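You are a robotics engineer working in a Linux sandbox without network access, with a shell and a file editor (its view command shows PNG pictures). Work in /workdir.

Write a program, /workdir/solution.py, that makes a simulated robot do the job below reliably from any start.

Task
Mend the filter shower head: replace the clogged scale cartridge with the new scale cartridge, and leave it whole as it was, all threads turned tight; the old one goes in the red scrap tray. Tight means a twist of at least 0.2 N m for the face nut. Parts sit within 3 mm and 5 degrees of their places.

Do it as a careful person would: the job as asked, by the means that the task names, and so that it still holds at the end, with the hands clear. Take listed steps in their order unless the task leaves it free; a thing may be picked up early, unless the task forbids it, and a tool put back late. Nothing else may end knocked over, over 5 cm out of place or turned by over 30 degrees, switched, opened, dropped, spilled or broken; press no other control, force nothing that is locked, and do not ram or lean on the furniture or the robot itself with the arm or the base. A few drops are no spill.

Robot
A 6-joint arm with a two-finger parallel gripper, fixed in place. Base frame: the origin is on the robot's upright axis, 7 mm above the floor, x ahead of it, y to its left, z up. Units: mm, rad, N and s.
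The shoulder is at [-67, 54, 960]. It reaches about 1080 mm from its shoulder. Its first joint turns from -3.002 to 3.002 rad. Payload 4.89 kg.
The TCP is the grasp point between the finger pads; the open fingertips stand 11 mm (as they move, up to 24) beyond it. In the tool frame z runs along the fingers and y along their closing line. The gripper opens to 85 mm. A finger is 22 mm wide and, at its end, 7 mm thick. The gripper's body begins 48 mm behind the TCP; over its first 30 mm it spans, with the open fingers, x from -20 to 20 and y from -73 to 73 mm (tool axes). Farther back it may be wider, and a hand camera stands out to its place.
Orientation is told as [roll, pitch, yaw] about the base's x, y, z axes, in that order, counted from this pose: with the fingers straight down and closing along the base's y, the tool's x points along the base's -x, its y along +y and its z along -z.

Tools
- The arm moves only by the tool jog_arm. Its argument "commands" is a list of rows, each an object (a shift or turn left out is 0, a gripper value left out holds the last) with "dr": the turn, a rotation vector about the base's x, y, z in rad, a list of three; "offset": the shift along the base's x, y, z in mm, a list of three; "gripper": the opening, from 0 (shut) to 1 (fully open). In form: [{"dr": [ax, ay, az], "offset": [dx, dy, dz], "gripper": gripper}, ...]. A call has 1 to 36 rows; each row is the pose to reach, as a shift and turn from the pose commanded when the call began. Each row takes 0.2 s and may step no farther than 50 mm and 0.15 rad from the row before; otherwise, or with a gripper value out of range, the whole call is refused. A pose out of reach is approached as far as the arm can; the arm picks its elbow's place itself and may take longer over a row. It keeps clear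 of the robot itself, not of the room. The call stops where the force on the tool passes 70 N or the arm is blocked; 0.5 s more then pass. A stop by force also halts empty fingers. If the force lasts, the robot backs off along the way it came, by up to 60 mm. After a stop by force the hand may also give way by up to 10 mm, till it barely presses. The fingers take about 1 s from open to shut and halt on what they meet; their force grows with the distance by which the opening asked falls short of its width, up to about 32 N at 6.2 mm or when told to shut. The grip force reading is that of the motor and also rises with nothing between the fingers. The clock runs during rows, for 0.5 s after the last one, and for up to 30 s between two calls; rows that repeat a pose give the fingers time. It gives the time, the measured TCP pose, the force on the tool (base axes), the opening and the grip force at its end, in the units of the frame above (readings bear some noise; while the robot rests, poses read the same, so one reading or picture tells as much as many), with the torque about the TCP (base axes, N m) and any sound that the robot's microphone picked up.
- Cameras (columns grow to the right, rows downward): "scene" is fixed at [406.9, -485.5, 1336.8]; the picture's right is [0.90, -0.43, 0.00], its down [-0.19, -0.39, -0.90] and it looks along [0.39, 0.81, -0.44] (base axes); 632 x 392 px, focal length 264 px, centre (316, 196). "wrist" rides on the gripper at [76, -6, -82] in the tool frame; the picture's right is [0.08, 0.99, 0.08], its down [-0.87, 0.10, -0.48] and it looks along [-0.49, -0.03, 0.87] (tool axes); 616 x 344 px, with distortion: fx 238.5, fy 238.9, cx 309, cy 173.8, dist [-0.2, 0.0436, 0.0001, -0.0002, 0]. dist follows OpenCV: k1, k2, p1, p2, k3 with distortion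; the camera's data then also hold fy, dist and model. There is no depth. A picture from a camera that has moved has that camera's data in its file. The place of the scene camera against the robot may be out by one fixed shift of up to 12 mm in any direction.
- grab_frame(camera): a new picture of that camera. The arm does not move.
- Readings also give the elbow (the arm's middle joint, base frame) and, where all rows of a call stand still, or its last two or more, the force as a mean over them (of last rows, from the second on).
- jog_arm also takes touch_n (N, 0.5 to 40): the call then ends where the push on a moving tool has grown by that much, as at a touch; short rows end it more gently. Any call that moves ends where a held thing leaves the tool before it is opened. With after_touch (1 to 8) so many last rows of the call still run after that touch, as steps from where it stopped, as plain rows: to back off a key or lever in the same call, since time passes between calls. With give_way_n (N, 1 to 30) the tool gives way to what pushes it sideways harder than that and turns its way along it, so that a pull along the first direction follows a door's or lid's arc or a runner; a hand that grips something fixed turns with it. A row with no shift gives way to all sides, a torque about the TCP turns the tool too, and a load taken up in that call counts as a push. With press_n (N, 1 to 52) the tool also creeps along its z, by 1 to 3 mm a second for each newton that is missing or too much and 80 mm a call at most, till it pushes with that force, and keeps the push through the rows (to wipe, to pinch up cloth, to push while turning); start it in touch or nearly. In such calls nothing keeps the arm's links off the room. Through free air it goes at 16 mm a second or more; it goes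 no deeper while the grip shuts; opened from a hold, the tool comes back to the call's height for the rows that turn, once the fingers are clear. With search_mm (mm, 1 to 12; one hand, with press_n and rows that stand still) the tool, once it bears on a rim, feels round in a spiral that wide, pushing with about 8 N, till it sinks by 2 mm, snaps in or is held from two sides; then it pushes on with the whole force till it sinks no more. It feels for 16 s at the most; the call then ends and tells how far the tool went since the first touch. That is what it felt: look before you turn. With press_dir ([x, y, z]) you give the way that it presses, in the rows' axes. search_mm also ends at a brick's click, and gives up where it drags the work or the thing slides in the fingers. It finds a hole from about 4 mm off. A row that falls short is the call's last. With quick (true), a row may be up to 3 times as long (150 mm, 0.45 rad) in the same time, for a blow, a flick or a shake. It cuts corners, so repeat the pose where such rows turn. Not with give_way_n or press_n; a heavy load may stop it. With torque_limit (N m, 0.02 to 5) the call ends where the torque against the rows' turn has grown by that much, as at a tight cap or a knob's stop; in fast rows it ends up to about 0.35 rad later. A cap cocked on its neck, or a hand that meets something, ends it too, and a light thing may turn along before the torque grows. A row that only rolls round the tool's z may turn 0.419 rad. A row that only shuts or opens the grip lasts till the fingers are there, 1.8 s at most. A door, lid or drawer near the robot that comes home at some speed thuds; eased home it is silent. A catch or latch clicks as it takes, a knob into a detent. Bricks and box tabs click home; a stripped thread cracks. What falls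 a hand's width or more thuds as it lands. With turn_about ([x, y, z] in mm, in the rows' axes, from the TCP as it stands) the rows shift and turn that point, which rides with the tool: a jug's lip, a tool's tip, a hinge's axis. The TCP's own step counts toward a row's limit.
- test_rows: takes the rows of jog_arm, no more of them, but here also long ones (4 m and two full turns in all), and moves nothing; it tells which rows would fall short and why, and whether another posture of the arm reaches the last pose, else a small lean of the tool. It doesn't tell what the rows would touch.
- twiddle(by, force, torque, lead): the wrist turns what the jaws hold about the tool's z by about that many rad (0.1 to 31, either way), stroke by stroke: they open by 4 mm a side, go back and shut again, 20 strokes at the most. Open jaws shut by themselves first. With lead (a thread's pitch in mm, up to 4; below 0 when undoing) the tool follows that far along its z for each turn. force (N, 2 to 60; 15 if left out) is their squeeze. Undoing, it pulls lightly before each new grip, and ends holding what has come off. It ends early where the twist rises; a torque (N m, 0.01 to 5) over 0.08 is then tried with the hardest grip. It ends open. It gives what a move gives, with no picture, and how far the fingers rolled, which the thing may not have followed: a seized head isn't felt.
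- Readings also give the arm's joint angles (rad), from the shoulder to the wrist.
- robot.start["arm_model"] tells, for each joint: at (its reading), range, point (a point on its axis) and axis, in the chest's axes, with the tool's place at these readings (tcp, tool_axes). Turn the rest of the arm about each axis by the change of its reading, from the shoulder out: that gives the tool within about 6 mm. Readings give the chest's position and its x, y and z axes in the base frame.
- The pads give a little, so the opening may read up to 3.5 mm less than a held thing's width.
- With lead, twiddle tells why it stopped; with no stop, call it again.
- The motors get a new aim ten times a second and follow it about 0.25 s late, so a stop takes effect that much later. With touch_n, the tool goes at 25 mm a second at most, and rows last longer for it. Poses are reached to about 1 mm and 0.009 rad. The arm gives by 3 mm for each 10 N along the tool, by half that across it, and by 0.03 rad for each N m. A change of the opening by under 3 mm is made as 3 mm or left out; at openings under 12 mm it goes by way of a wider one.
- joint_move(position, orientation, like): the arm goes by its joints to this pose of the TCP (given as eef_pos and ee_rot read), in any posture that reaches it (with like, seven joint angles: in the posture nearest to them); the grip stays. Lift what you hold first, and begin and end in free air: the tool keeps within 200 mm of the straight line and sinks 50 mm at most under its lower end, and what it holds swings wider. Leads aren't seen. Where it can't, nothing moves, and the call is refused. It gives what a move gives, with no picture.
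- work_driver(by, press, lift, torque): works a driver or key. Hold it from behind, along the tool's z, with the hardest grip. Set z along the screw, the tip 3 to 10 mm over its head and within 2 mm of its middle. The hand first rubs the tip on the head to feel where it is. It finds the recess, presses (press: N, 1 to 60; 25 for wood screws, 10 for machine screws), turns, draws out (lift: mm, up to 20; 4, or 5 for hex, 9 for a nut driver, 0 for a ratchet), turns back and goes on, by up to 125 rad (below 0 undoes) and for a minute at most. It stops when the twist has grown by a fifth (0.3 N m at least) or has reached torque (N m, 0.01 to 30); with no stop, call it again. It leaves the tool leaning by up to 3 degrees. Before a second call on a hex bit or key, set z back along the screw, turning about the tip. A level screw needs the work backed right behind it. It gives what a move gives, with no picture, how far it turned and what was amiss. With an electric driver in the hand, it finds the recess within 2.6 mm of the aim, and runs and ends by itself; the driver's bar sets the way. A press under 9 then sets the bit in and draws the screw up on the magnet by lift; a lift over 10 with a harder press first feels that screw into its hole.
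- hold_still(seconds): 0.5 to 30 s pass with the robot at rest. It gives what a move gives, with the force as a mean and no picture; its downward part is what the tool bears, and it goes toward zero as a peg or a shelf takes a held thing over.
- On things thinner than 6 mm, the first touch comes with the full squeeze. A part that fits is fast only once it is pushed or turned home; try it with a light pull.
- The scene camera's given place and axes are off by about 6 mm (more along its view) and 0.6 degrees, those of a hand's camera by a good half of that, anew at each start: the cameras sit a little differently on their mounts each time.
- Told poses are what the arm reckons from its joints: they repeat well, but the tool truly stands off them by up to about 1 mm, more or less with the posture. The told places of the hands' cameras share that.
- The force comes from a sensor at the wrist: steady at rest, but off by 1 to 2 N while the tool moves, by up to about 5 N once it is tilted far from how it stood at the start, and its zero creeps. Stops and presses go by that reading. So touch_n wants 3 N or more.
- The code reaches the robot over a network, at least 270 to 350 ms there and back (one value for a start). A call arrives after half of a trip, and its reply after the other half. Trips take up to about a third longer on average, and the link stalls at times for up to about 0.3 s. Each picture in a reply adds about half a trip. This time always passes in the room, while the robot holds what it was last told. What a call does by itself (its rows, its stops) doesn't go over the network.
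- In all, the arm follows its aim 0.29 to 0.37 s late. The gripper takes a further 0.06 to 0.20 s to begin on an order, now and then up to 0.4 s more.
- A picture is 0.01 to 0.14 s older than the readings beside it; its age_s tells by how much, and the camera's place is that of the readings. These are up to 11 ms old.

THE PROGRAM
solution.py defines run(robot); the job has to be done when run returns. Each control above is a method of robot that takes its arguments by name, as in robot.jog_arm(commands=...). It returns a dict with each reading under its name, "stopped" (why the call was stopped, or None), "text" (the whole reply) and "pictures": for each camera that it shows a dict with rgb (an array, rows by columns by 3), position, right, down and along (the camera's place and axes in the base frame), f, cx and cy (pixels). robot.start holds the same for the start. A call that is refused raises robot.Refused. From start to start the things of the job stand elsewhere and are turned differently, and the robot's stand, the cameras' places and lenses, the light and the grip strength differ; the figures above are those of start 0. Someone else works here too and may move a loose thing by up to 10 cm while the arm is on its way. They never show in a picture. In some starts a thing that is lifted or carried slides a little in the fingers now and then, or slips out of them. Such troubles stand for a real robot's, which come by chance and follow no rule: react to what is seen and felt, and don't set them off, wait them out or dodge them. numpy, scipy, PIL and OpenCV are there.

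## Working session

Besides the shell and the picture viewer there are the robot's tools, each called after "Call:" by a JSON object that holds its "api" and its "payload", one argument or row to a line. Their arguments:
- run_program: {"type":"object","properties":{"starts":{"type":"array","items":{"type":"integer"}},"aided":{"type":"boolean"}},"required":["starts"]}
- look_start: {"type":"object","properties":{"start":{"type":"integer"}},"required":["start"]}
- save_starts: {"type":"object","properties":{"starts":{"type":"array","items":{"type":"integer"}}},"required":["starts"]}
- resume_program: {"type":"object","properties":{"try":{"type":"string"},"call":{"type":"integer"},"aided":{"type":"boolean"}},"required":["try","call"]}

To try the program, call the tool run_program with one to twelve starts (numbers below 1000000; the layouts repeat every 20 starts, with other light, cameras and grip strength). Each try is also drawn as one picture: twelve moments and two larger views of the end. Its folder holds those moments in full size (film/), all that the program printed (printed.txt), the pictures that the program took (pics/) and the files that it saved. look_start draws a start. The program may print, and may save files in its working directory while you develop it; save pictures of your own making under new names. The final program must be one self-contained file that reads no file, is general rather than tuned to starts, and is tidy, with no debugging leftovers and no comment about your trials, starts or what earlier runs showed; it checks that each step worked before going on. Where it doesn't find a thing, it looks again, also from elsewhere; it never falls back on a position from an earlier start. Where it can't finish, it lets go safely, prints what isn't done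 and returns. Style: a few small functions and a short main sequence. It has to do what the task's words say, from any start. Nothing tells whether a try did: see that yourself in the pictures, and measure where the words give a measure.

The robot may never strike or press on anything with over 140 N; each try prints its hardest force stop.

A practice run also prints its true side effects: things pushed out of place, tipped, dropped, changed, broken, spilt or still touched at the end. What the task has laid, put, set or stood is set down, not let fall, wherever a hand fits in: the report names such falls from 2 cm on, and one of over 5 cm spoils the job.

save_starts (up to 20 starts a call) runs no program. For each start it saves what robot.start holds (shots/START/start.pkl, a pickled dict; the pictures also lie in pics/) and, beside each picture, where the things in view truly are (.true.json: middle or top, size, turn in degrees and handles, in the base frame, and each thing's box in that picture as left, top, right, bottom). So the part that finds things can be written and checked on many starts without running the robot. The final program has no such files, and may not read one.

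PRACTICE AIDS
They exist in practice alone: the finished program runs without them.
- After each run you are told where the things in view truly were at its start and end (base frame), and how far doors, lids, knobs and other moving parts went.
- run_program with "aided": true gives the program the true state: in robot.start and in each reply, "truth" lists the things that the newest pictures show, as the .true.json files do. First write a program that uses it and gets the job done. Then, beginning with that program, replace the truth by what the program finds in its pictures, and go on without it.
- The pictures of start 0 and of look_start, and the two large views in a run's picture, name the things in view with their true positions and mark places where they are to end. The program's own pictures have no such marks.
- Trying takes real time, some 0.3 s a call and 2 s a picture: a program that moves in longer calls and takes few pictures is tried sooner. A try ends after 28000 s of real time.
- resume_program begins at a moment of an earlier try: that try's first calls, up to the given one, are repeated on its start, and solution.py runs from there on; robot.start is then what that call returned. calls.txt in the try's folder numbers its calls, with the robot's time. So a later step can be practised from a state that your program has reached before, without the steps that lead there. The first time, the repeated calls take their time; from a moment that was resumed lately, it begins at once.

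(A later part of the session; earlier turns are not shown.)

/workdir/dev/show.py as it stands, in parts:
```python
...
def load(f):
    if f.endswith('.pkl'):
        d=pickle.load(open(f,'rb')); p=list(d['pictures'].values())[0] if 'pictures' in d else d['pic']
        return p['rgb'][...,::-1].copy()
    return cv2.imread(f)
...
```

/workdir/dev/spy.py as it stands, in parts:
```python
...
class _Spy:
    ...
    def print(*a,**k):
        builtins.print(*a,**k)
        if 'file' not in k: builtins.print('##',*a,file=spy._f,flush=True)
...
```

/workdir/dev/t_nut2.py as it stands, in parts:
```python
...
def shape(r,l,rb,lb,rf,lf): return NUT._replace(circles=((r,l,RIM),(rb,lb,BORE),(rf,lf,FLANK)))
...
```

View /workdir/runs/022_start1232/film.png

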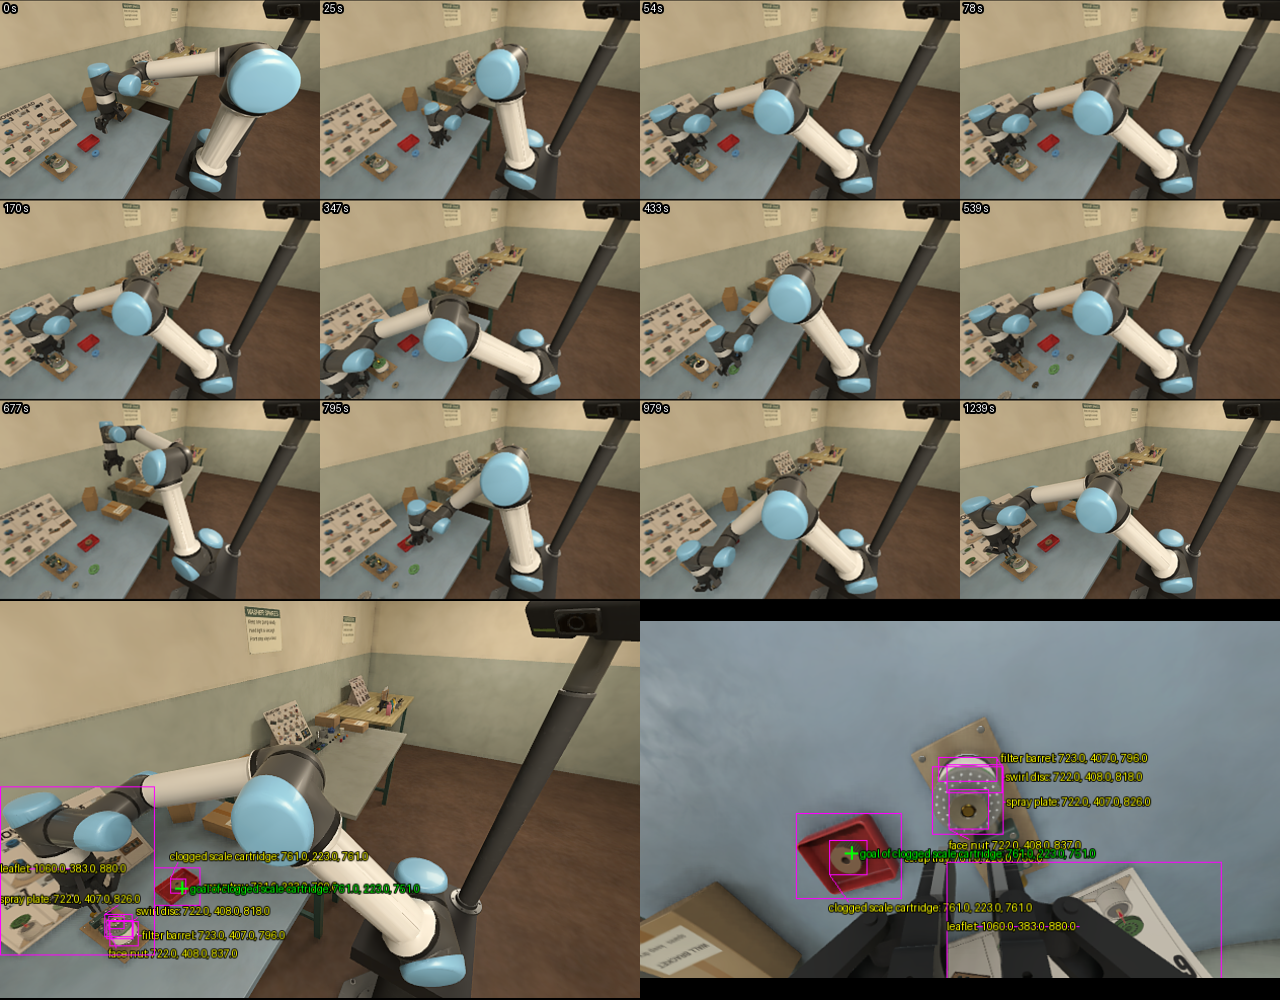

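```bash
cd /workdir && python3 - <<'E'
import glob, cv2, numpy as np
fs=sorted(glob.glob('runs/022_start1232/pics/*_wrist.png'))
sel=[f for f in fs if 68<=int(f.split('/')[-1][:3])<=135]
print([f.split('/')[-1][:3] for f in sel])
ims=[]
for f in sel:
    im=cv2.resize(cv2.imread(f),None,fx=0.5,fy=0.5,interpolation=cv2.INTER_AREA)
    cv2.putText(im,f.split('/')[-1][:3],(4,16),0,0.55,(0,255,255),2); ims.append(im)
while len(ims)%5: ims.append(np.zeros_like(ims[0]))
cv2.imwrite('dev/sheet_1232.png',np.vstack([np.hstack(ims[i:i+5]) for i in range(0,len(ims),5)]))
E
```

```text
['078', '080', '087', '094', '097', '103', '113', '115', '117', '119', '122', '124', '126', '128', '130', '135']
```

View /workdir/dev/sheet_1232.png

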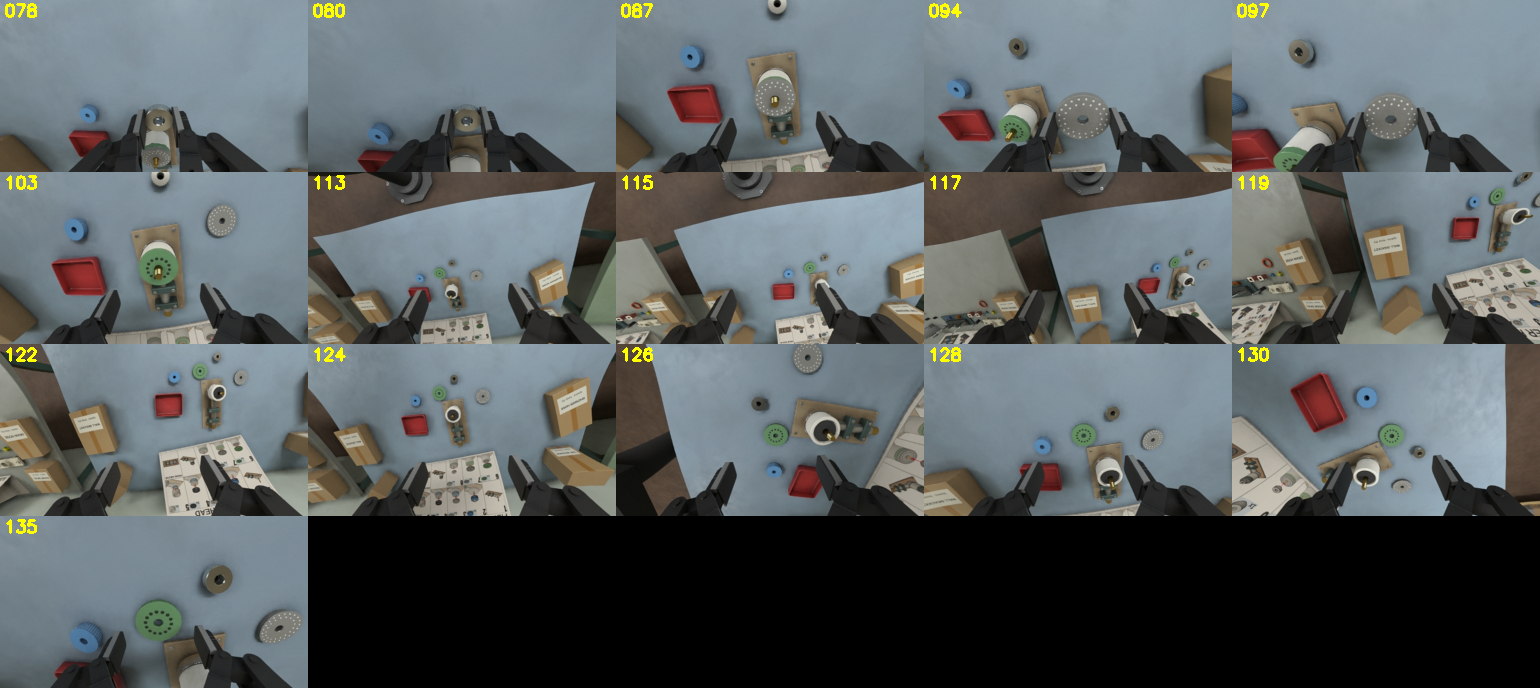

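```bash
cd /workdir && python3 - <<'E'
import cv2, numpy as np
a=cv2.imread('runs/022_start1232/pics/135_wrist.png')[140:275,250:385]
b=cv2.imread('runs/022_start1232/pics/103_wrist.png')[115:250,250:385]
c=cv2.imread('runs/022_start1232/pics/097_wrist.png')[165:300,250:385]
top=np.hstack([cv2.resize(x,(450,450),interpolation=cv2.INTER_CUBIC) for x in (a,b,c)])
d=cv2.imread('runs/021_start1000/film/00_0s.png'); print(d.shape)
h,w=d.shape[:2]
d=d[int(.12*h):int(.58*h),int(.17*w):int(.54*w)]
d=cv2.resize(d,(1350,int(1350*d.shape[0]/d.shape[1])),interpolation=cv2.INTER_CUBIC)
cv2.imwrite('dev/zoom_1232.png',np.vstack([top,d]))
E
python3 -c "
import json,glob
f=glob.glob('/workdir/shots/0/pics/*.true.json')+glob.glob('/workdir/shots/0/*.true.json')
print(f); print(open(f[0]).read()[:2500])"
```

```text
(400, 640, 3)
['/workdir/shots/0/pics/000_wrist.true.json', '/workdir/shots/0/pics/000_scene.true.json']
{"time_s": 0.0, "things": [{"name": "new scale cartridge", "centre": [680.0, 188.0, 742.0], "size": [42.0, 42.0, 18.0], "yaw": 62.0, "tilt": 0, "foot_top_z": [733.0, 751.0], "box": [215, 276, 225, 288]}, {"name": "filter barrel", "centre": [626.0, 495.0, 781.0], "size": [58.0, 58.0, 36.0], "yaw": 11.0, "tilt": 0, "foot_top_z": [763.0, 800.0], "box": [306, 285, 328, 301]}, {"name": "swirl disc", "centre": [626.0, 495.0, 804.0], "size": [58.0, 58.0, 8.0], "yaw": 11.0, "tilt": 0, "foot_top_z": [799.0, 808.0], "box": [306, 297, 328, 304]}, {"name": "spray plate", "centre": [626.0, 495.0, 811.0], "size": [58.0, 58.0, 8.0], "yaw": 11.0, "tilt": 0, "foot_top_z": [807.0, 815.0], "box": [306, 300, 328, 313]}, {"name": "face nut", "centre": [626.0, 495.0, 825.0], "size": [30.0, 30.0, 15.0], "yaw": 52.0, "tilt": 0, "foot_top_z": [817.0, 832.0], "box": [310, 307, 323, 316]}, {"name":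 "red scrap tray", "top": [492.0, 450.0, 737.0], "size": [98.0, 78.0], "yaw": 145.0}]}
```

View /workdir/dev/zoom_1232.png

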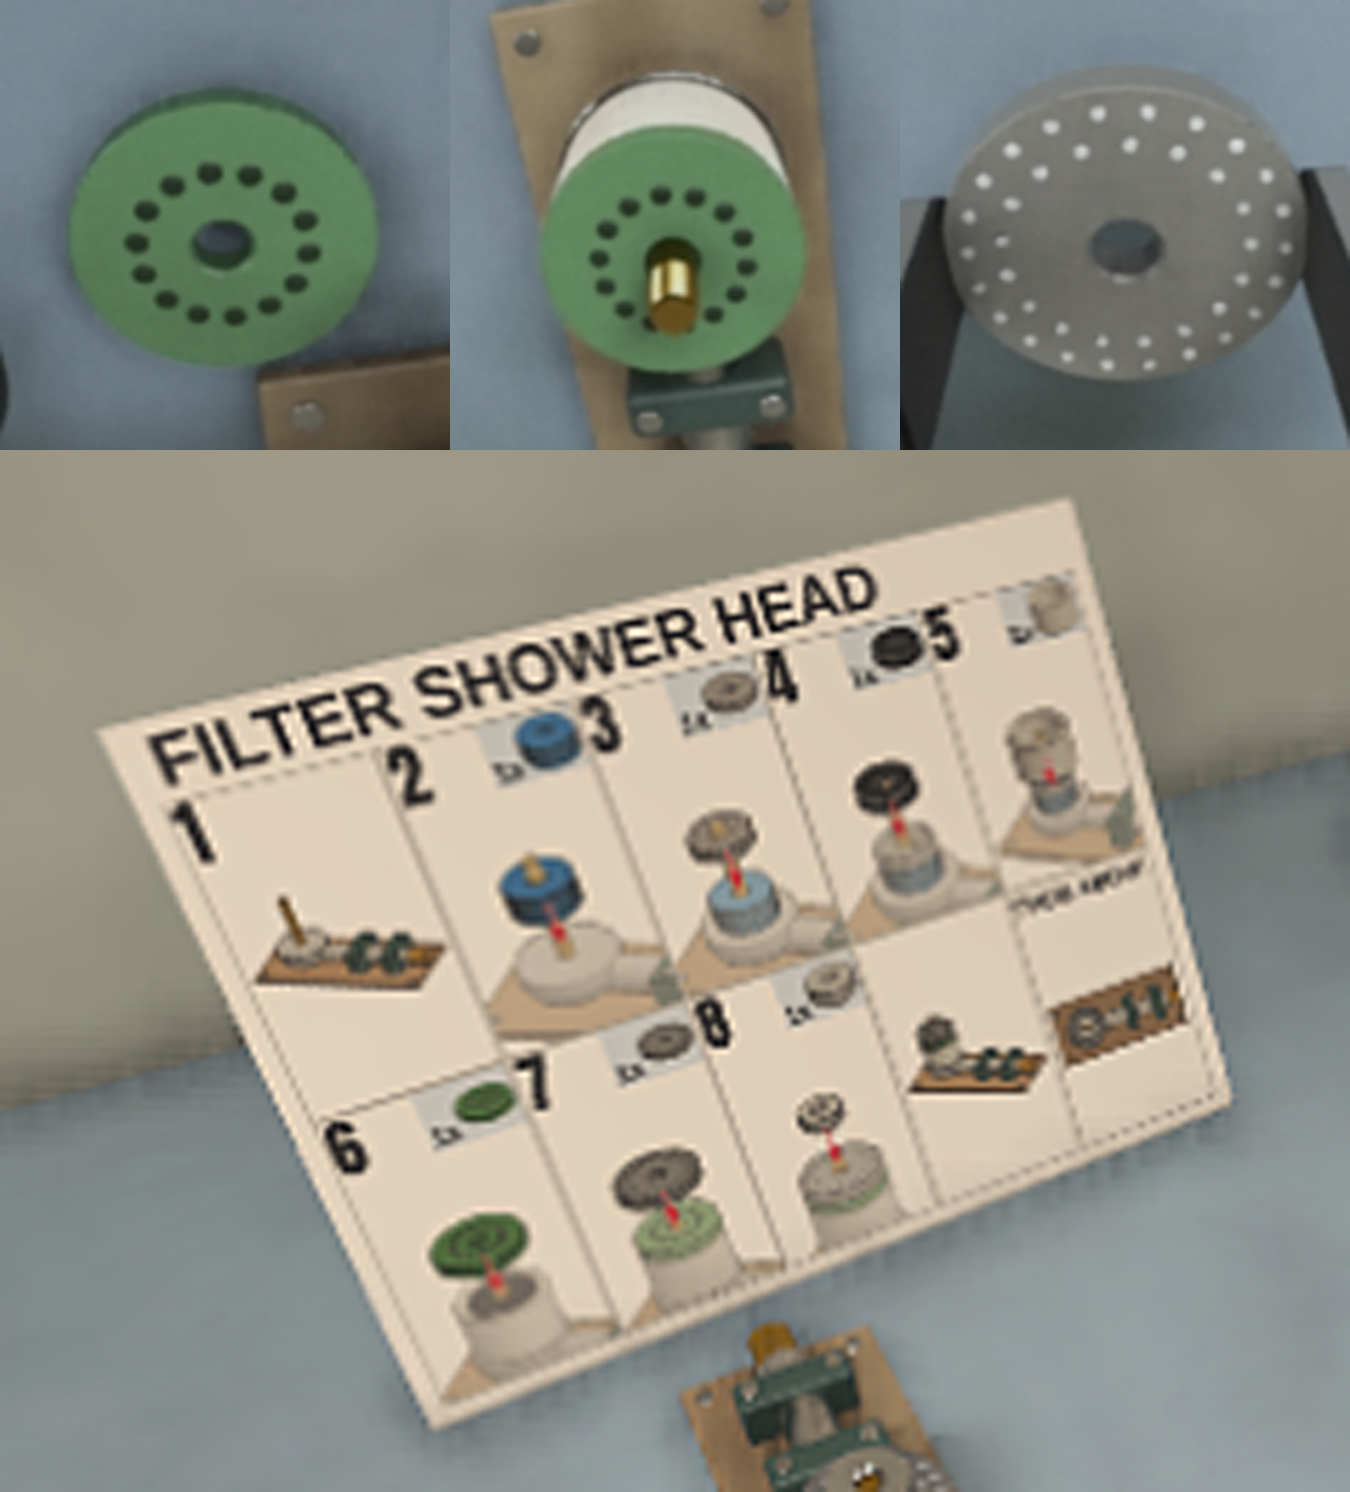

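Call:
{"api": "run_program", "payload": {
  "starts": [1253,1274,1295,1316,1337,1358,1379,2405,3417,4519,5615,6716]
}}

```text
start 1253: the program ran to its end; ended at 947 s after 343 calls; force stops 0; side effects: none; picture: runs/023_start1253/film.png
truly, at the start (base frame, mm): new scale cartridge middle [778.0, 81.0, 755.0], turned -103.0 degrees; filter barrel middle [770.0, 243.0, 795.0], turned 1.0 degrees; swirl disc middle [770.0, 243.0, 817.0], turned 1.0 degrees; spray plate middle [770.0, 243.0, 825.0], turned 1.0 degrees; face nut middle [770.0, 243.0, 839.0], turned -19.0 degrees; red scrap tray top [584.0, 205.0, 750.0], turned -134.0 degrees; scrap tray middle [584.0, 205.0, 759.0], turned -134.0 degrees
truly, at the end (base frame, mm): filter barrel middle [771.0, 243.0, 795.0], turned 1.0 degrees; swirl disc middle [771.0, 243.0, 817.0], turned 1.0 degrees; spray plate middle [771.0, 243.0, 825.0], turned 1.0 degrees; face nut middle [770.0, 243.0, 836.0], turned -67.0 degrees; clogged scale cartridge middle [584.0, 207.0, 759.0], turned 1.0 degrees; red scrap tray top [584.0, 205.0, 750.0], turned -134.0 degrees; scrap tray middle [584.0, 205.0, 759.0], turned -134.0 degrees; leaflet middle [1109.0, 181.0, 879.0], turned -93.0 degrees
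The face nut withstands 0.30 N m.
The shower head is mended.

start 1274: the program ran to its end; ended at 1008 s after 351 calls; force stops 0; side effects: none; picture: runs/023_start1274/film.png
truly, at the start (base frame, mm): new scale cartridge middle [642.0, 149.0, 748.0], turned -15.0 degrees; filter barrel middle [695.0, 307.0, 787.0], turned 6.0 degrees; swirl disc middle [695.0, 307.0, 810.0], turned 6.0 degrees; spray plate middle [695.0, 307.0, 818.0], turned 6.0 degrees; face nut middle [695.0, 307.0, 829.0], turned 6.0 degrees; red scrap tray top [748.0, 45.0, 743.0], turned -61.0 degrees; wall bracket pack middle [773.0, -176.0, 769.0], turned -111.0 degrees
truly, at the end (base frame, mm): filter barrel middle [696.0, 307.0, 787.0], turned 7.0 degrees; swirl disc middle [695.0, 307.0, 809.0], turned 7.0 degrees; spray plate middle [695.0, 307.0, 817.0], turned 7.0 degrees; face nut middle [695.0, 307.0, 829.0], turned -44.0 degrees; clogged scale cartridge middle [749.0, 46.0, 752.0], turned 6.0 degrees; red scrap tray top [748.0, 45.0, 743.0], turned -61.0 degrees; scrap tray middle [748.0, 45.0, 752.0], turned -61.0 degrees; leaflet middle [1011.0, 344.0, 872.0], turned -77.0 degrees
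The face nut withstands 0.30 N m.
The shower head is mended.

start 1295: the program ran to its end; ended at 996 s after 354 calls; force stops 0; side effects: none; picture: runs/023_start1295/film.png
truly, at the start (base frame, mm): new scale cartridge middle [743.0, 372.0, 741.0], turned -27.0 degrees; filter barrel middle [852.0, 354.0, 781.0], turned -1.0 degrees; swirl disc middle [852.0, 354.0, 803.0], turned -1.0 degrees; spray plate middle [852.0, 354.0, 811.0], turned -1.0 degrees; face nut middle [852.0, 354.0, 824.0], turned 91.0 degrees; red scrap tray top [851.0, 149.0, 736.0], turned 94.0 degrees
truly, at the end (base frame, mm): filter barrel middle [853.0, 354.0, 781.0], turned -1.0 degrees; swirl disc middle [852.0, 354.0, 803.0], turned -1.0 degrees; spray plate middle [852.0, 354.0, 811.0], turned -1.0 degrees; face nut middle [852.0, 354.0, 822.0], turned -84.0 degrees; clogged scale cartridge middle [849.0, 150.0, 745.0], turned -1.0 degrees; red scrap tray top [851.0, 149.0, 736.0], turned 94.0 degrees; scrap tray middle [851.0, 149.0, 745.0], turned 94.0 degrees; leaflet middle [1161.0, 390.0, 865.0], turned -71.0 degrees
The face nut withstands 0.30 N m.
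The shower head is mended.

start 1316: the program ran to its end; ended at 988 s after 366 calls; force stops 0; side effects: none; picture: runs/023_start1316/film.png
truly, at the start (base frame, mm): new scale cartridge middle [701.0, 87.0, 758.0], turned 23.0 degrees; filter barrel middle [832.0, 331.0, 798.0], turned 1.0 degrees; swirl disc middle [832.0, 331.0, 820.0], turned 1.0 degrees; spray plate middle [832.0, 331.0, 828.0], turned 1.0 degrees; face nut middle [832.0, 331.0, 842.0], turned -59.0 degrees; red scrap tray top [915.0, 145.0, 753.0], turned -91.0 degrees
truly, at the end (base frame, mm): filter barrel middle [832.0, 331.0, 798.0], turned 2.0 degrees; swirl disc middle [832.0, 331.0, 820.0], turned 2.0 degrees; spray plate middle [832.0, 330.0, 828.0], turned 2.0 degrees; face nut middle [832.0, 331.0, 839.0], turned -53.0 degrees; clogged scale cartridge middle [912.0, 144.0, 762.0], turned 1.0 degrees; red scrap tray top [915.0, 145.0, 753.0], turned -91.0 degrees; scrap tray middle [915.0, 145.0, 762.0], turned -91.0 degrees; leaflet middle [1133.0, 299.0, 882.0], turned -88.0 degrees
The steel sieve has moved.
Looking for the steel sieve.
The face nut withstands 0.30 N m.
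The shower head is mended.

start 1337: the program ran to its end; ended at 989 s after 377 calls; force stops 0; side effects: none; picture: runs/023_start1337/film.png
truly, at the start (base frame, mm): new scale cartridge middle [736.0, 229.0, 749.0], turned -88.0 degrees; filter barrel middle [753.0, 370.0, 788.0], turned 6.0 degrees; swirl disc middle [753.0, 370.0, 811.0], turned 6.0 degrees; spray plate middle [753.0, 370.0, 819.0], turned 6.0 degrees; face nut middle [753.0, 370.0, 832.0], turned 8.0 degrees; red scrap tray top [788.0, 123.0, 744.0], turned -66.0 degrees
truly, at the end (base frame, mm): filter barrel middle [754.0, 371.0, 788.0], turned 6.0 degrees; swirl disc middle [753.0, 370.0, 811.0], turned 6.0 degrees; spray plate middle [753.0, 370.0, 819.0], turned 7.0 degrees; face nut middle [753.0, 370.0, 830.0], turned 19.0 degrees; clogged scale cartridge middle [789.0, 123.0, 753.0], turned 6.0 degrees; red scrap tray top [788.0, 123.0, 744.0], turned -66.0 degrees; scrap tray middle [788.0, 123.0, 753.0], turned -66.0 degrees; leaflet middle [1089.0, 399.0, 873.0], turned -92.0 degrees
The face nut is not in the fingers.
Looking for the face nut.
The face nut withstands 0.30 N m.
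The shower head is mended.

start 1358: the program ran to its end; ended at 983 s after 350 calls; force stops 0; side effects: none; picture: runs/023_start1358/film.png
truly, at the start (base frame, mm): new scale cartridge middle [875.0, 391.0, 741.0], turned -50.0 degrees; filter barrel middle [713.0, 517.0, 780.0], turned 14.0 degrees; swirl disc middle [713.0, 517.0, 803.0], turned 14.0 degrees; spray plate middle [713.0, 517.0, 810.0], turned 14.0 degrees; face nut middle [713.0, 517.0, 823.0], turned -168.0 degrees; red scrap tray top [630.0, 298.0, 736.0], turned -57.0 degrees; scrap tray middle [630.0, 298.0, 744.0], turned -57.0 degrees; wall bracket pack middle [904.0, 30.0, 762.0], turned -82.0 degrees
truly, at the end (base frame, mm): filter barrel middle [714.0, 517.0, 780.0], turned 15.0 degrees; swirl disc middle [713.0, 517.0, 802.0], turned 15.0 degrees; spray plate middle [713.0, 517.0, 810.0], turned 15.0 degrees; face nut middle [713.0, 517.0, 822.0], turned -43.0 degrees; clogged scale cartridge middle [631.0, 298.0, 745.0], turned 15.0 degrees; red scrap tray top [630.0, 298.0, 736.0], turned -57.0 degrees; scrap tray middle [630.0, 298.0, 744.0], turned -57.0 degrees; leaflet middle [1007.0, 551.0, 865.0], turned -79.0 degrees
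The face nut withstands 0.30 N m.
The shower head is mended.

start 1379: the program ran to its end; ended at 945 s after 349 calls; force stops 0; side effects: none; picture: runs/023_start1379/film.png
truly, at the start (base frame, mm): new scale cartridge middle [752.0, 63.0, 746.0], turned -146.0 degrees; filter barrel middle [898.0, 101.0, 785.0], turned -10.0 degrees; swirl disc middle [898.0, 101.0, 807.0], turned -10.0 degrees; spray plate middle [898.0, 101.0, 815.0], turned -10.0 degrees; face nut middle [898.0, 101.0, 829.0], turned 136.0 degrees; red scrap tray top [881.0, -31.0, 740.0], turned -163.0 degrees
truly, at the end (base frame, mm): filter barrel middle [899.0, 100.0, 785.0], turned -11.0 degrees; swirl disc middle [899.0, 101.0, 807.0], turned -11.0 degrees; spray plate middle [898.0, 100.0, 815.0], turned -10.0 degrees; face nut middle [898.0, 101.0, 827.0], turned -46.0 degrees; clogged scale cartridge middle [880.0, -28.0, 750.0], turned -10.0 degrees; red scrap tray top [881.0, -30.0, 740.0], turned -163.0 degrees; scrap tray middle [881.0, -30.0, 749.0], turned -163.0 degrees; leaflet middle [1206.0, 57.0, 869.0], turned -116.0 degrees
The face nut withstands 0.30 N m.
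The shower head is mended.

start 2405: the program ran to its end; ended at 1039 s after 376 calls; force stops 0; side effects: none; picture: runs/023_start2405/film.png
truly, at the start (base frame, mm): new scale cartridge middle [854.0, 105.0, 746.0], turned -129.0 degrees; filter barrel middle [920.0, 179.0, 785.0], turned -14.0 degrees; swirl disc middle [920.0, 179.0, 807.0], turned -14.0 degrees; spray plate middle [920.0, 179.0, 815.0], turned -14.0 degrees; face nut middle [920.0, 179.0, 827.0], turned -14.0 degrees; red scrap tray top [956.0, -33.0, 741.0], turned 27.0 degrees
truly, at the end (base frame, mm): filter barrel middle [921.0, 179.0, 785.0], turned -15.0 degrees; swirl disc middle [920.0, 179.0, 807.0], turned -15.0 degrees; spray plate middle [920.0, 179.0, 815.0], turned -15.0 degrees; face nut middle [920.0, 179.0, 827.0], turned -68.0 degrees; clogged scale cartridge middle [953.0, -30.0, 750.0], turned -15.0 degrees; red scrap tray top [956.0, -33.0, 741.0], turned 27.0 degrees; scrap tray middle [956.0, -33.0, 749.0], turned 27.0 degrees; leaflet middle [1185.0, 24.0, 870.0], turned -102.0 degrees
The spray plate is not in the fingers.
Looking for the spray plate.
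The face nut withstands 0.30 N m.
The shower head is mended.

start 3417: the program ran to its end; ended at 1017 s after 350 calls; force stops 0; side effects: none; picture: runs/023_start3417/film.png
truly, at the start (base frame, mm): new scale cartridge middle [736.0, 229.0, 749.0], turned -88.0 degrees; filter barrel middle [753.0, 370.0, 788.0], turned 6.0 degrees; swirl disc middle [753.0, 370.0, 811.0], turned 6.0 degrees; spray plate middle [753.0, 370.0, 819.0], turned 6.0 degrees; face nut middle [753.0, 370.0, 832.0], turned 8.0 degrees; red scrap tray top [788.0, 123.0, 744.0], turned -66.0 degrees
truly, at the end (base frame, mm): filter barrel middle [754.0, 371.0, 788.0], turned 6.0 degrees; swirl disc middle [753.0, 370.0, 810.0], turned 6.0 degrees; spray plate middle [753.0, 370.0, 818.0], turned 6.0 degrees; face nut middle [753.0, 370.0, 830.0], turned -43.0 degrees; clogged scale cartridge middle [789.0, 122.0, 753.0], turned 6.0 degrees; red scrap tray top [788.0, 123.0, 744.0], turned -66.0 degrees; scrap tray middle [788.0, 123.0, 753.0], turned -66.0 degrees; leaflet middle [1089.0, 399.0, 873.0], turned -92.0 degrees
The face nut withstands 0.30 N m.
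The shower head is mended.

start 4519: the program ran to its end; ended at 937 s after 349 calls; force stops 0; side effects: none; picture: runs/023_start4519/film.png
truly, at the start (base frame, mm): new scale cartridge middle [752.0, 62.0, 746.0], turned -146.0 degrees; filter barrel middle [898.0, 100.0, 785.0], turned -10.0 degrees; swirl disc middle [898.0, 100.0, 807.0], turned -10.0 degrees; spray plate middle [898.0, 100.0, 815.0], turned -10.0 degrees; face nut middle [898.0, 100.0, 829.0], turned 136.0 degrees; red scrap tray top [881.0, -31.0, 740.0], turned -163.0 degrees; scrap tray middle [881.0, -31.0, 749.0], turned -163.0 degrees
truly, at the end (base frame, mm): filter barrel middle [899.0, 100.0, 785.0], turned -11.0 degrees; swirl disc middle [899.0, 100.0, 807.0], turned -10.0 degrees; spray plate middle [899.0, 100.0, 815.0], turned -10.0 degrees; face nut middle [898.0, 100.0, 827.0], turned -37.0 degrees; clogged scale cartridge middle [880.0, -28.0, 750.0], turned -10.0 degrees; red scrap tray top [881.0, -30.0, 740.0], turned -163.0 degrees; scrap tray middle [881.0, -30.0, 749.0], turned -163.0 degrees; leaflet middle [1206.0, 57.0, 869.0], turned -116.0 degrees
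The face nut withstands 0.30 N m.
The shower head is mended.

start 5615: the program ran to its end; ended at 976 s after 350 calls; force stops 0; side effects: none; picture: runs/023_start5615/film.png
truly, at the start (base frame, mm): new scale cartridge middle [743.0, 372.0, 741.0], turned -27.0 degrees; filter barrel middle [852.0, 354.0, 781.0], turned -1.0 degrees; swirl disc middle [852.0, 354.0, 803.0], turned -1.0 degrees; spray plate middle [852.0, 354.0, 811.0], turned -1.0 degrees; face nut middle [852.0, 354.0, 824.0], turned 91.0 degrees; red scrap tray top [851.0, 149.0, 736.0], turned 94.0 degrees; scrap tray middle [851.0, 149.0, 745.0], turned 94.0 degrees
truly, at the end (base frame, mm): filter barrel middle [852.0, 354.0, 781.0], turned -1.0 degrees; swirl disc middle [852.0, 353.0, 803.0], turned -1.0 degrees; spray plate middle [852.0, 354.0, 811.0], turned -1.0 degrees; face nut middle [852.0, 354.0, 822.0], turned -73.0 degrees; clogged scale cartridge middle [850.0, 149.0, 745.0], turned -1.0 degrees; red scrap tray top [850.0, 149.0, 736.0], turned 94.0 degrees; scrap tray middle [850.0, 149.0, 745.0], turned 94.0 degrees; leaflet middle [1161.0, 390.0, 865.0], turned -71.0 degrees
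The face nut withstands 0.30 N m.
The shower head is mended.

start 6716: the program ran to its end; ended at 1090 s after 433 calls; force stops 0; side effects: none; picture: runs/023_start6716/film.png
truly, at the start (base frame, mm): new scale cartridge middle [701.0, 87.0, 758.0], turned 23.0 degrees; filter barrel middle [832.0, 331.0, 798.0], turned 1.0 degrees; swirl disc middle [832.0, 331.0, 820.0], turned 1.0 degrees; spray plate middle [832.0, 331.0, 828.0], turned 1.0 degrees; face nut middle [832.0, 331.0, 842.0], turned -59.0 degrees; red scrap tray top [915.0, 145.0, 753.0], turned -91.0 degrees
truly, at the end (base frame, mm): filter barrel middle [832.0, 331.0, 798.0], turned 5.0 degrees; swirl disc middle [832.0, 330.0, 820.0], turned 24.0 degrees; spray plate middle [832.0, 330.0, 828.0], turned 6.0 degrees; face nut middle [832.0, 331.0, 839.0], turned 9.0 degrees; clogged scale cartridge middle [912.0, 145.0, 762.0], turned 5.0 degrees; red scrap tray top [915.0, 145.0, 753.0], turned -91.0 degrees; scrap tray middle [915.0, 145.0, 762.0], turned -91.0 degrees; leaflet middle [1133.0, 299.0, 882.0], turned -88.0 degrees
The face nut is not in the fingers.
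Looking for the face nut.
The steel sieve is not in the fingers.
Looking for the steel sieve.
The swirl disc is not in the fingers.
Looking for the swirl disc.
The face nut withstands 0.30 N m.
The shower head is mended.
```

```bash
cd /workdir && cat > dev/inner.py <<'E'
import glob, json, cv2, numpy as np
ROD={1000:(626,496,781),1001:(806,180,779),1022:(612,421,784),1043:(623,479,785),1064:(880,52,791),1085:(920,179,785),1106:(776,88,794),1127:(706,106,781),1148:(872,131,788),1169:(695,323,795),1190:(781,399,787),1211:(721,407,787),1232:(722,408,796),1253:(770,243,795),1274:(695,307,787),1295:(852,354,781),1316:(832,331,798),1337:(753,370,788),1358:(713,517,780),1379:(898,101,785),2405:(920,179,785),3417:(753,370,788),4519:(898,100,785),5615:(852,354,781),6716:(832,331,798)}
def proj(c,p):
    l=(np.array(p,float)-c['position'])@np.array([c['right'],c['down'],c['along']]).T
    if l[2]<20: return None
    xy=l[:2]/l[2]; r2=xy@xy; k=1+c['dist'][0]*r2+c['dist'][1]*r2*r2
    return xy*k*[c['f'],c['fy']]+[c['cx'],c['cy']]
tiles=[]
for s,rod in ROD.items():
    d=glob.glob(f'runs/02[1-3]_start{s}')[0]; rod=np.array(rod,float); seq=[]
    for f in sorted(glob.glob(d+'/pics/*_wrist.png')):
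        c=json.load(open(f[:-4]+'.json')); c.setdefault('f',c.get('fx'))
        v=np.array(c['position'])-rod; h=np.hypot(*v[:2])
        if h<55 or v[2]>330: continue
        px=proj(c,rod+np.append(21*v[:2]/h,-9)); m=proj(c,rod)
        if px is None or m is None or not(12<m[0]<604 and 12<m[1]<332 and 2<px[0]<613 and 2<px[1]<341): continue
        im=cv2.imread(f); b,g,r=im[int(px[1]),int(px[0])].astype(float)+10; B,G,R=np.median(im[:150].reshape(-1,3),0)+10
        if np.log(b/r)-np.log(B/R)>0.25:
            w=int(50*c['f']/np.linalg.norm(v))
            t=cv2.resize(cv2.getRectSubPix(im,(2*w,2*w),tuple(map(float,m))),(150,150),interpolation=cv2.INTER_CUBIC)
            cv2.putText(t,f"{s}:{f.split('/')[-1][:3]}",(2,12),0,0.42,(0,255,255),1); seq.append((h/v[2],t))
    pick=[t for _,t in sorted(seq[-4:],key=lambda e:-e[0])[:1]]+[t for _,t in seq[-1:]]
    tiles.append(np.hstack(pick+[np.zeros((150,150,3),np.uint8)]*(2-len(pick))))
cv2.imwrite('dev/inner.png',np.vstack([np.hstack(tiles[i:i+5]) for i in range(0,25,5)]))
E
python3 dev/inner.py; cat runs/02[1-3]_*/printed.txt | sort | uniq -c; echo; grep -l "not in the fingers" runs/02[1-3]_*/printed.txt; echo; grep -l "has moved" runs/02[1-3]_*/printed.txt
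```

```text
      2 Looking for the carbon block.
      2 Looking for the face nut.
      1 Looking for the new scale cartridge.
      3 Looking for the spray plate.
      4 Looking for the steel sieve.
      2 Looking for the swirl disc.
      1 The carbon block did not lie square in the fingers.
      1 The carbon block has moved.
      1 The carbon block is not in the fingers.
      2 The face nut is not in the fingers.
     25 The face nut withstands 0.30 N m.
      1 The new scale cartridge has moved.
     25 The shower head is mended.
      3 The spray plate is not in the fingers.
      1 The steel sieve did not lie square in the fingers.
      1 The steel sieve has moved.
      3 The steel sieve is not in the fingers.
      2 The swirl disc is not in the fingers.

runs/022_start1106/printed.txt
runs/022_start1190/printed.txt
runs/022_start1232/printed.txt
runs/023_start1337/printed.txt
runs/023_start2405/printed.txt
runs/023_start6716/printed.txt

runs/022_start1127/printed.txt
runs/022_start1232/printed.txt
runs/023_start1316/printed.txt
```

View /workdir/dev/inner.png

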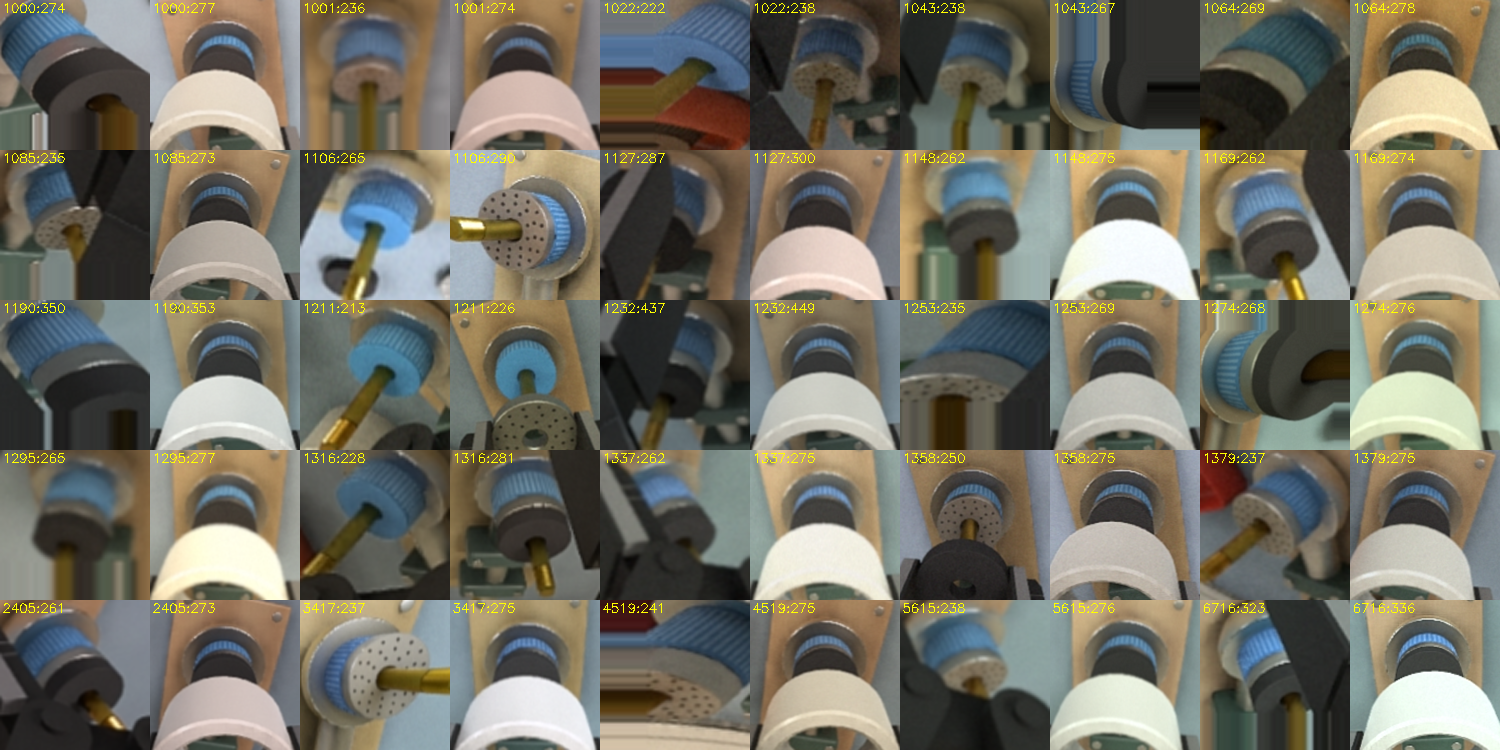

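```bash
cd /workdir && python3 - <<'E'
import glob, cv2, numpy as np, ast, re
ims=[]
for s in (1022,1106,1211):
    f=sorted(glob.glob(f'runs/022_start{s}/pics/*_wrist.png'))[-13]
    t=cv2.resize(cv2.imread(f)[90:290,215:415],(440,440),interpolation=cv2.INTER_CUBIC)
    cv2.putText(t,f"{s}:{f.split('/')[-1][:3]}",(4,18),0,0.6,(0,255,255),2); ims.append(t)
cv2.imwrite('dev/inner3.png',np.hstack(ims))
src=open('solution.py').read(); tree=ast.parse(src)
names=[n.name for n in ast.walk(tree) if isinstance(n,(ast.FunctionDef,ast.ClassDef))]+[t.id for n in tree.body if isinstance(n,ast.Assign) for t in ast.walk(n.targets[0]) if isinstance(t,ast.Name)]
print('unused:',[n for n in names if len(re.findall(r'\b'+n+r'\b',src))<2])
E
cmp solution.py runs/023_start6716/solution.py && echo "same as the tried file"; grep -n -i "spy\|pickle\|truth\|open(\|imwrite\|sleep" solution.py; grep -n "^import\|^from\|print(" solution.py
```

```text
unused: ['run']
same as the tried file
6:from collections import namedtuple
8:import cv2
9:import numpy as np
10:from scipy import ndimage
11:from scipy.optimize import least_squares
12:from scipy.spatial.transform import Rotation
667:        print(f"Looking for the {part.name}.")
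1030:                print(f"The face nut withstands {twist:.2f} N m.")
1047:            print(trouble)
1070:        print("The shower head is mended.")
1072:        print(f"Stopped: {reason}. Not done:", ", ".join(f"{step.__name__} {part.name}" for part, step in steps))
```

View /workdir/dev/inner3.png

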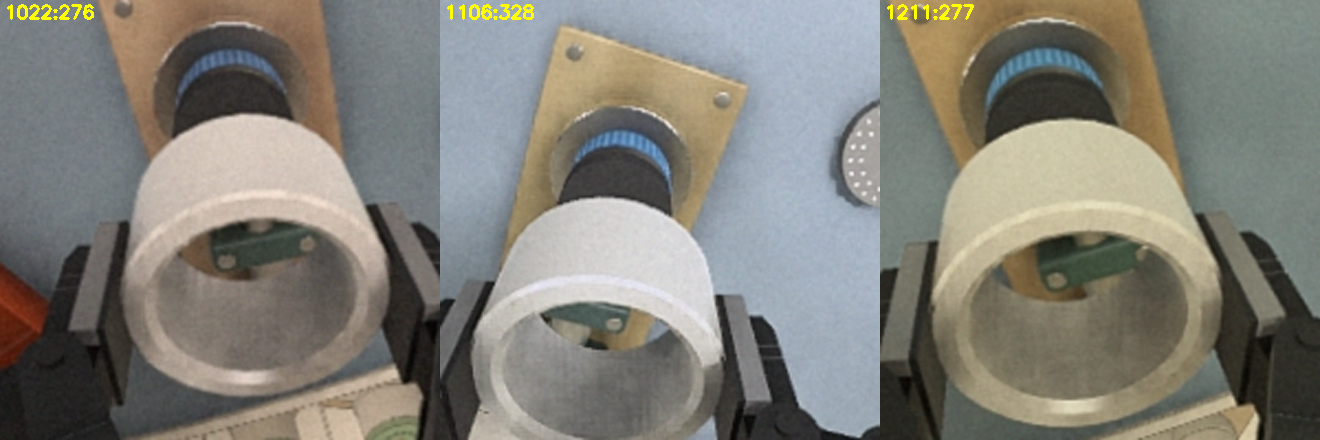

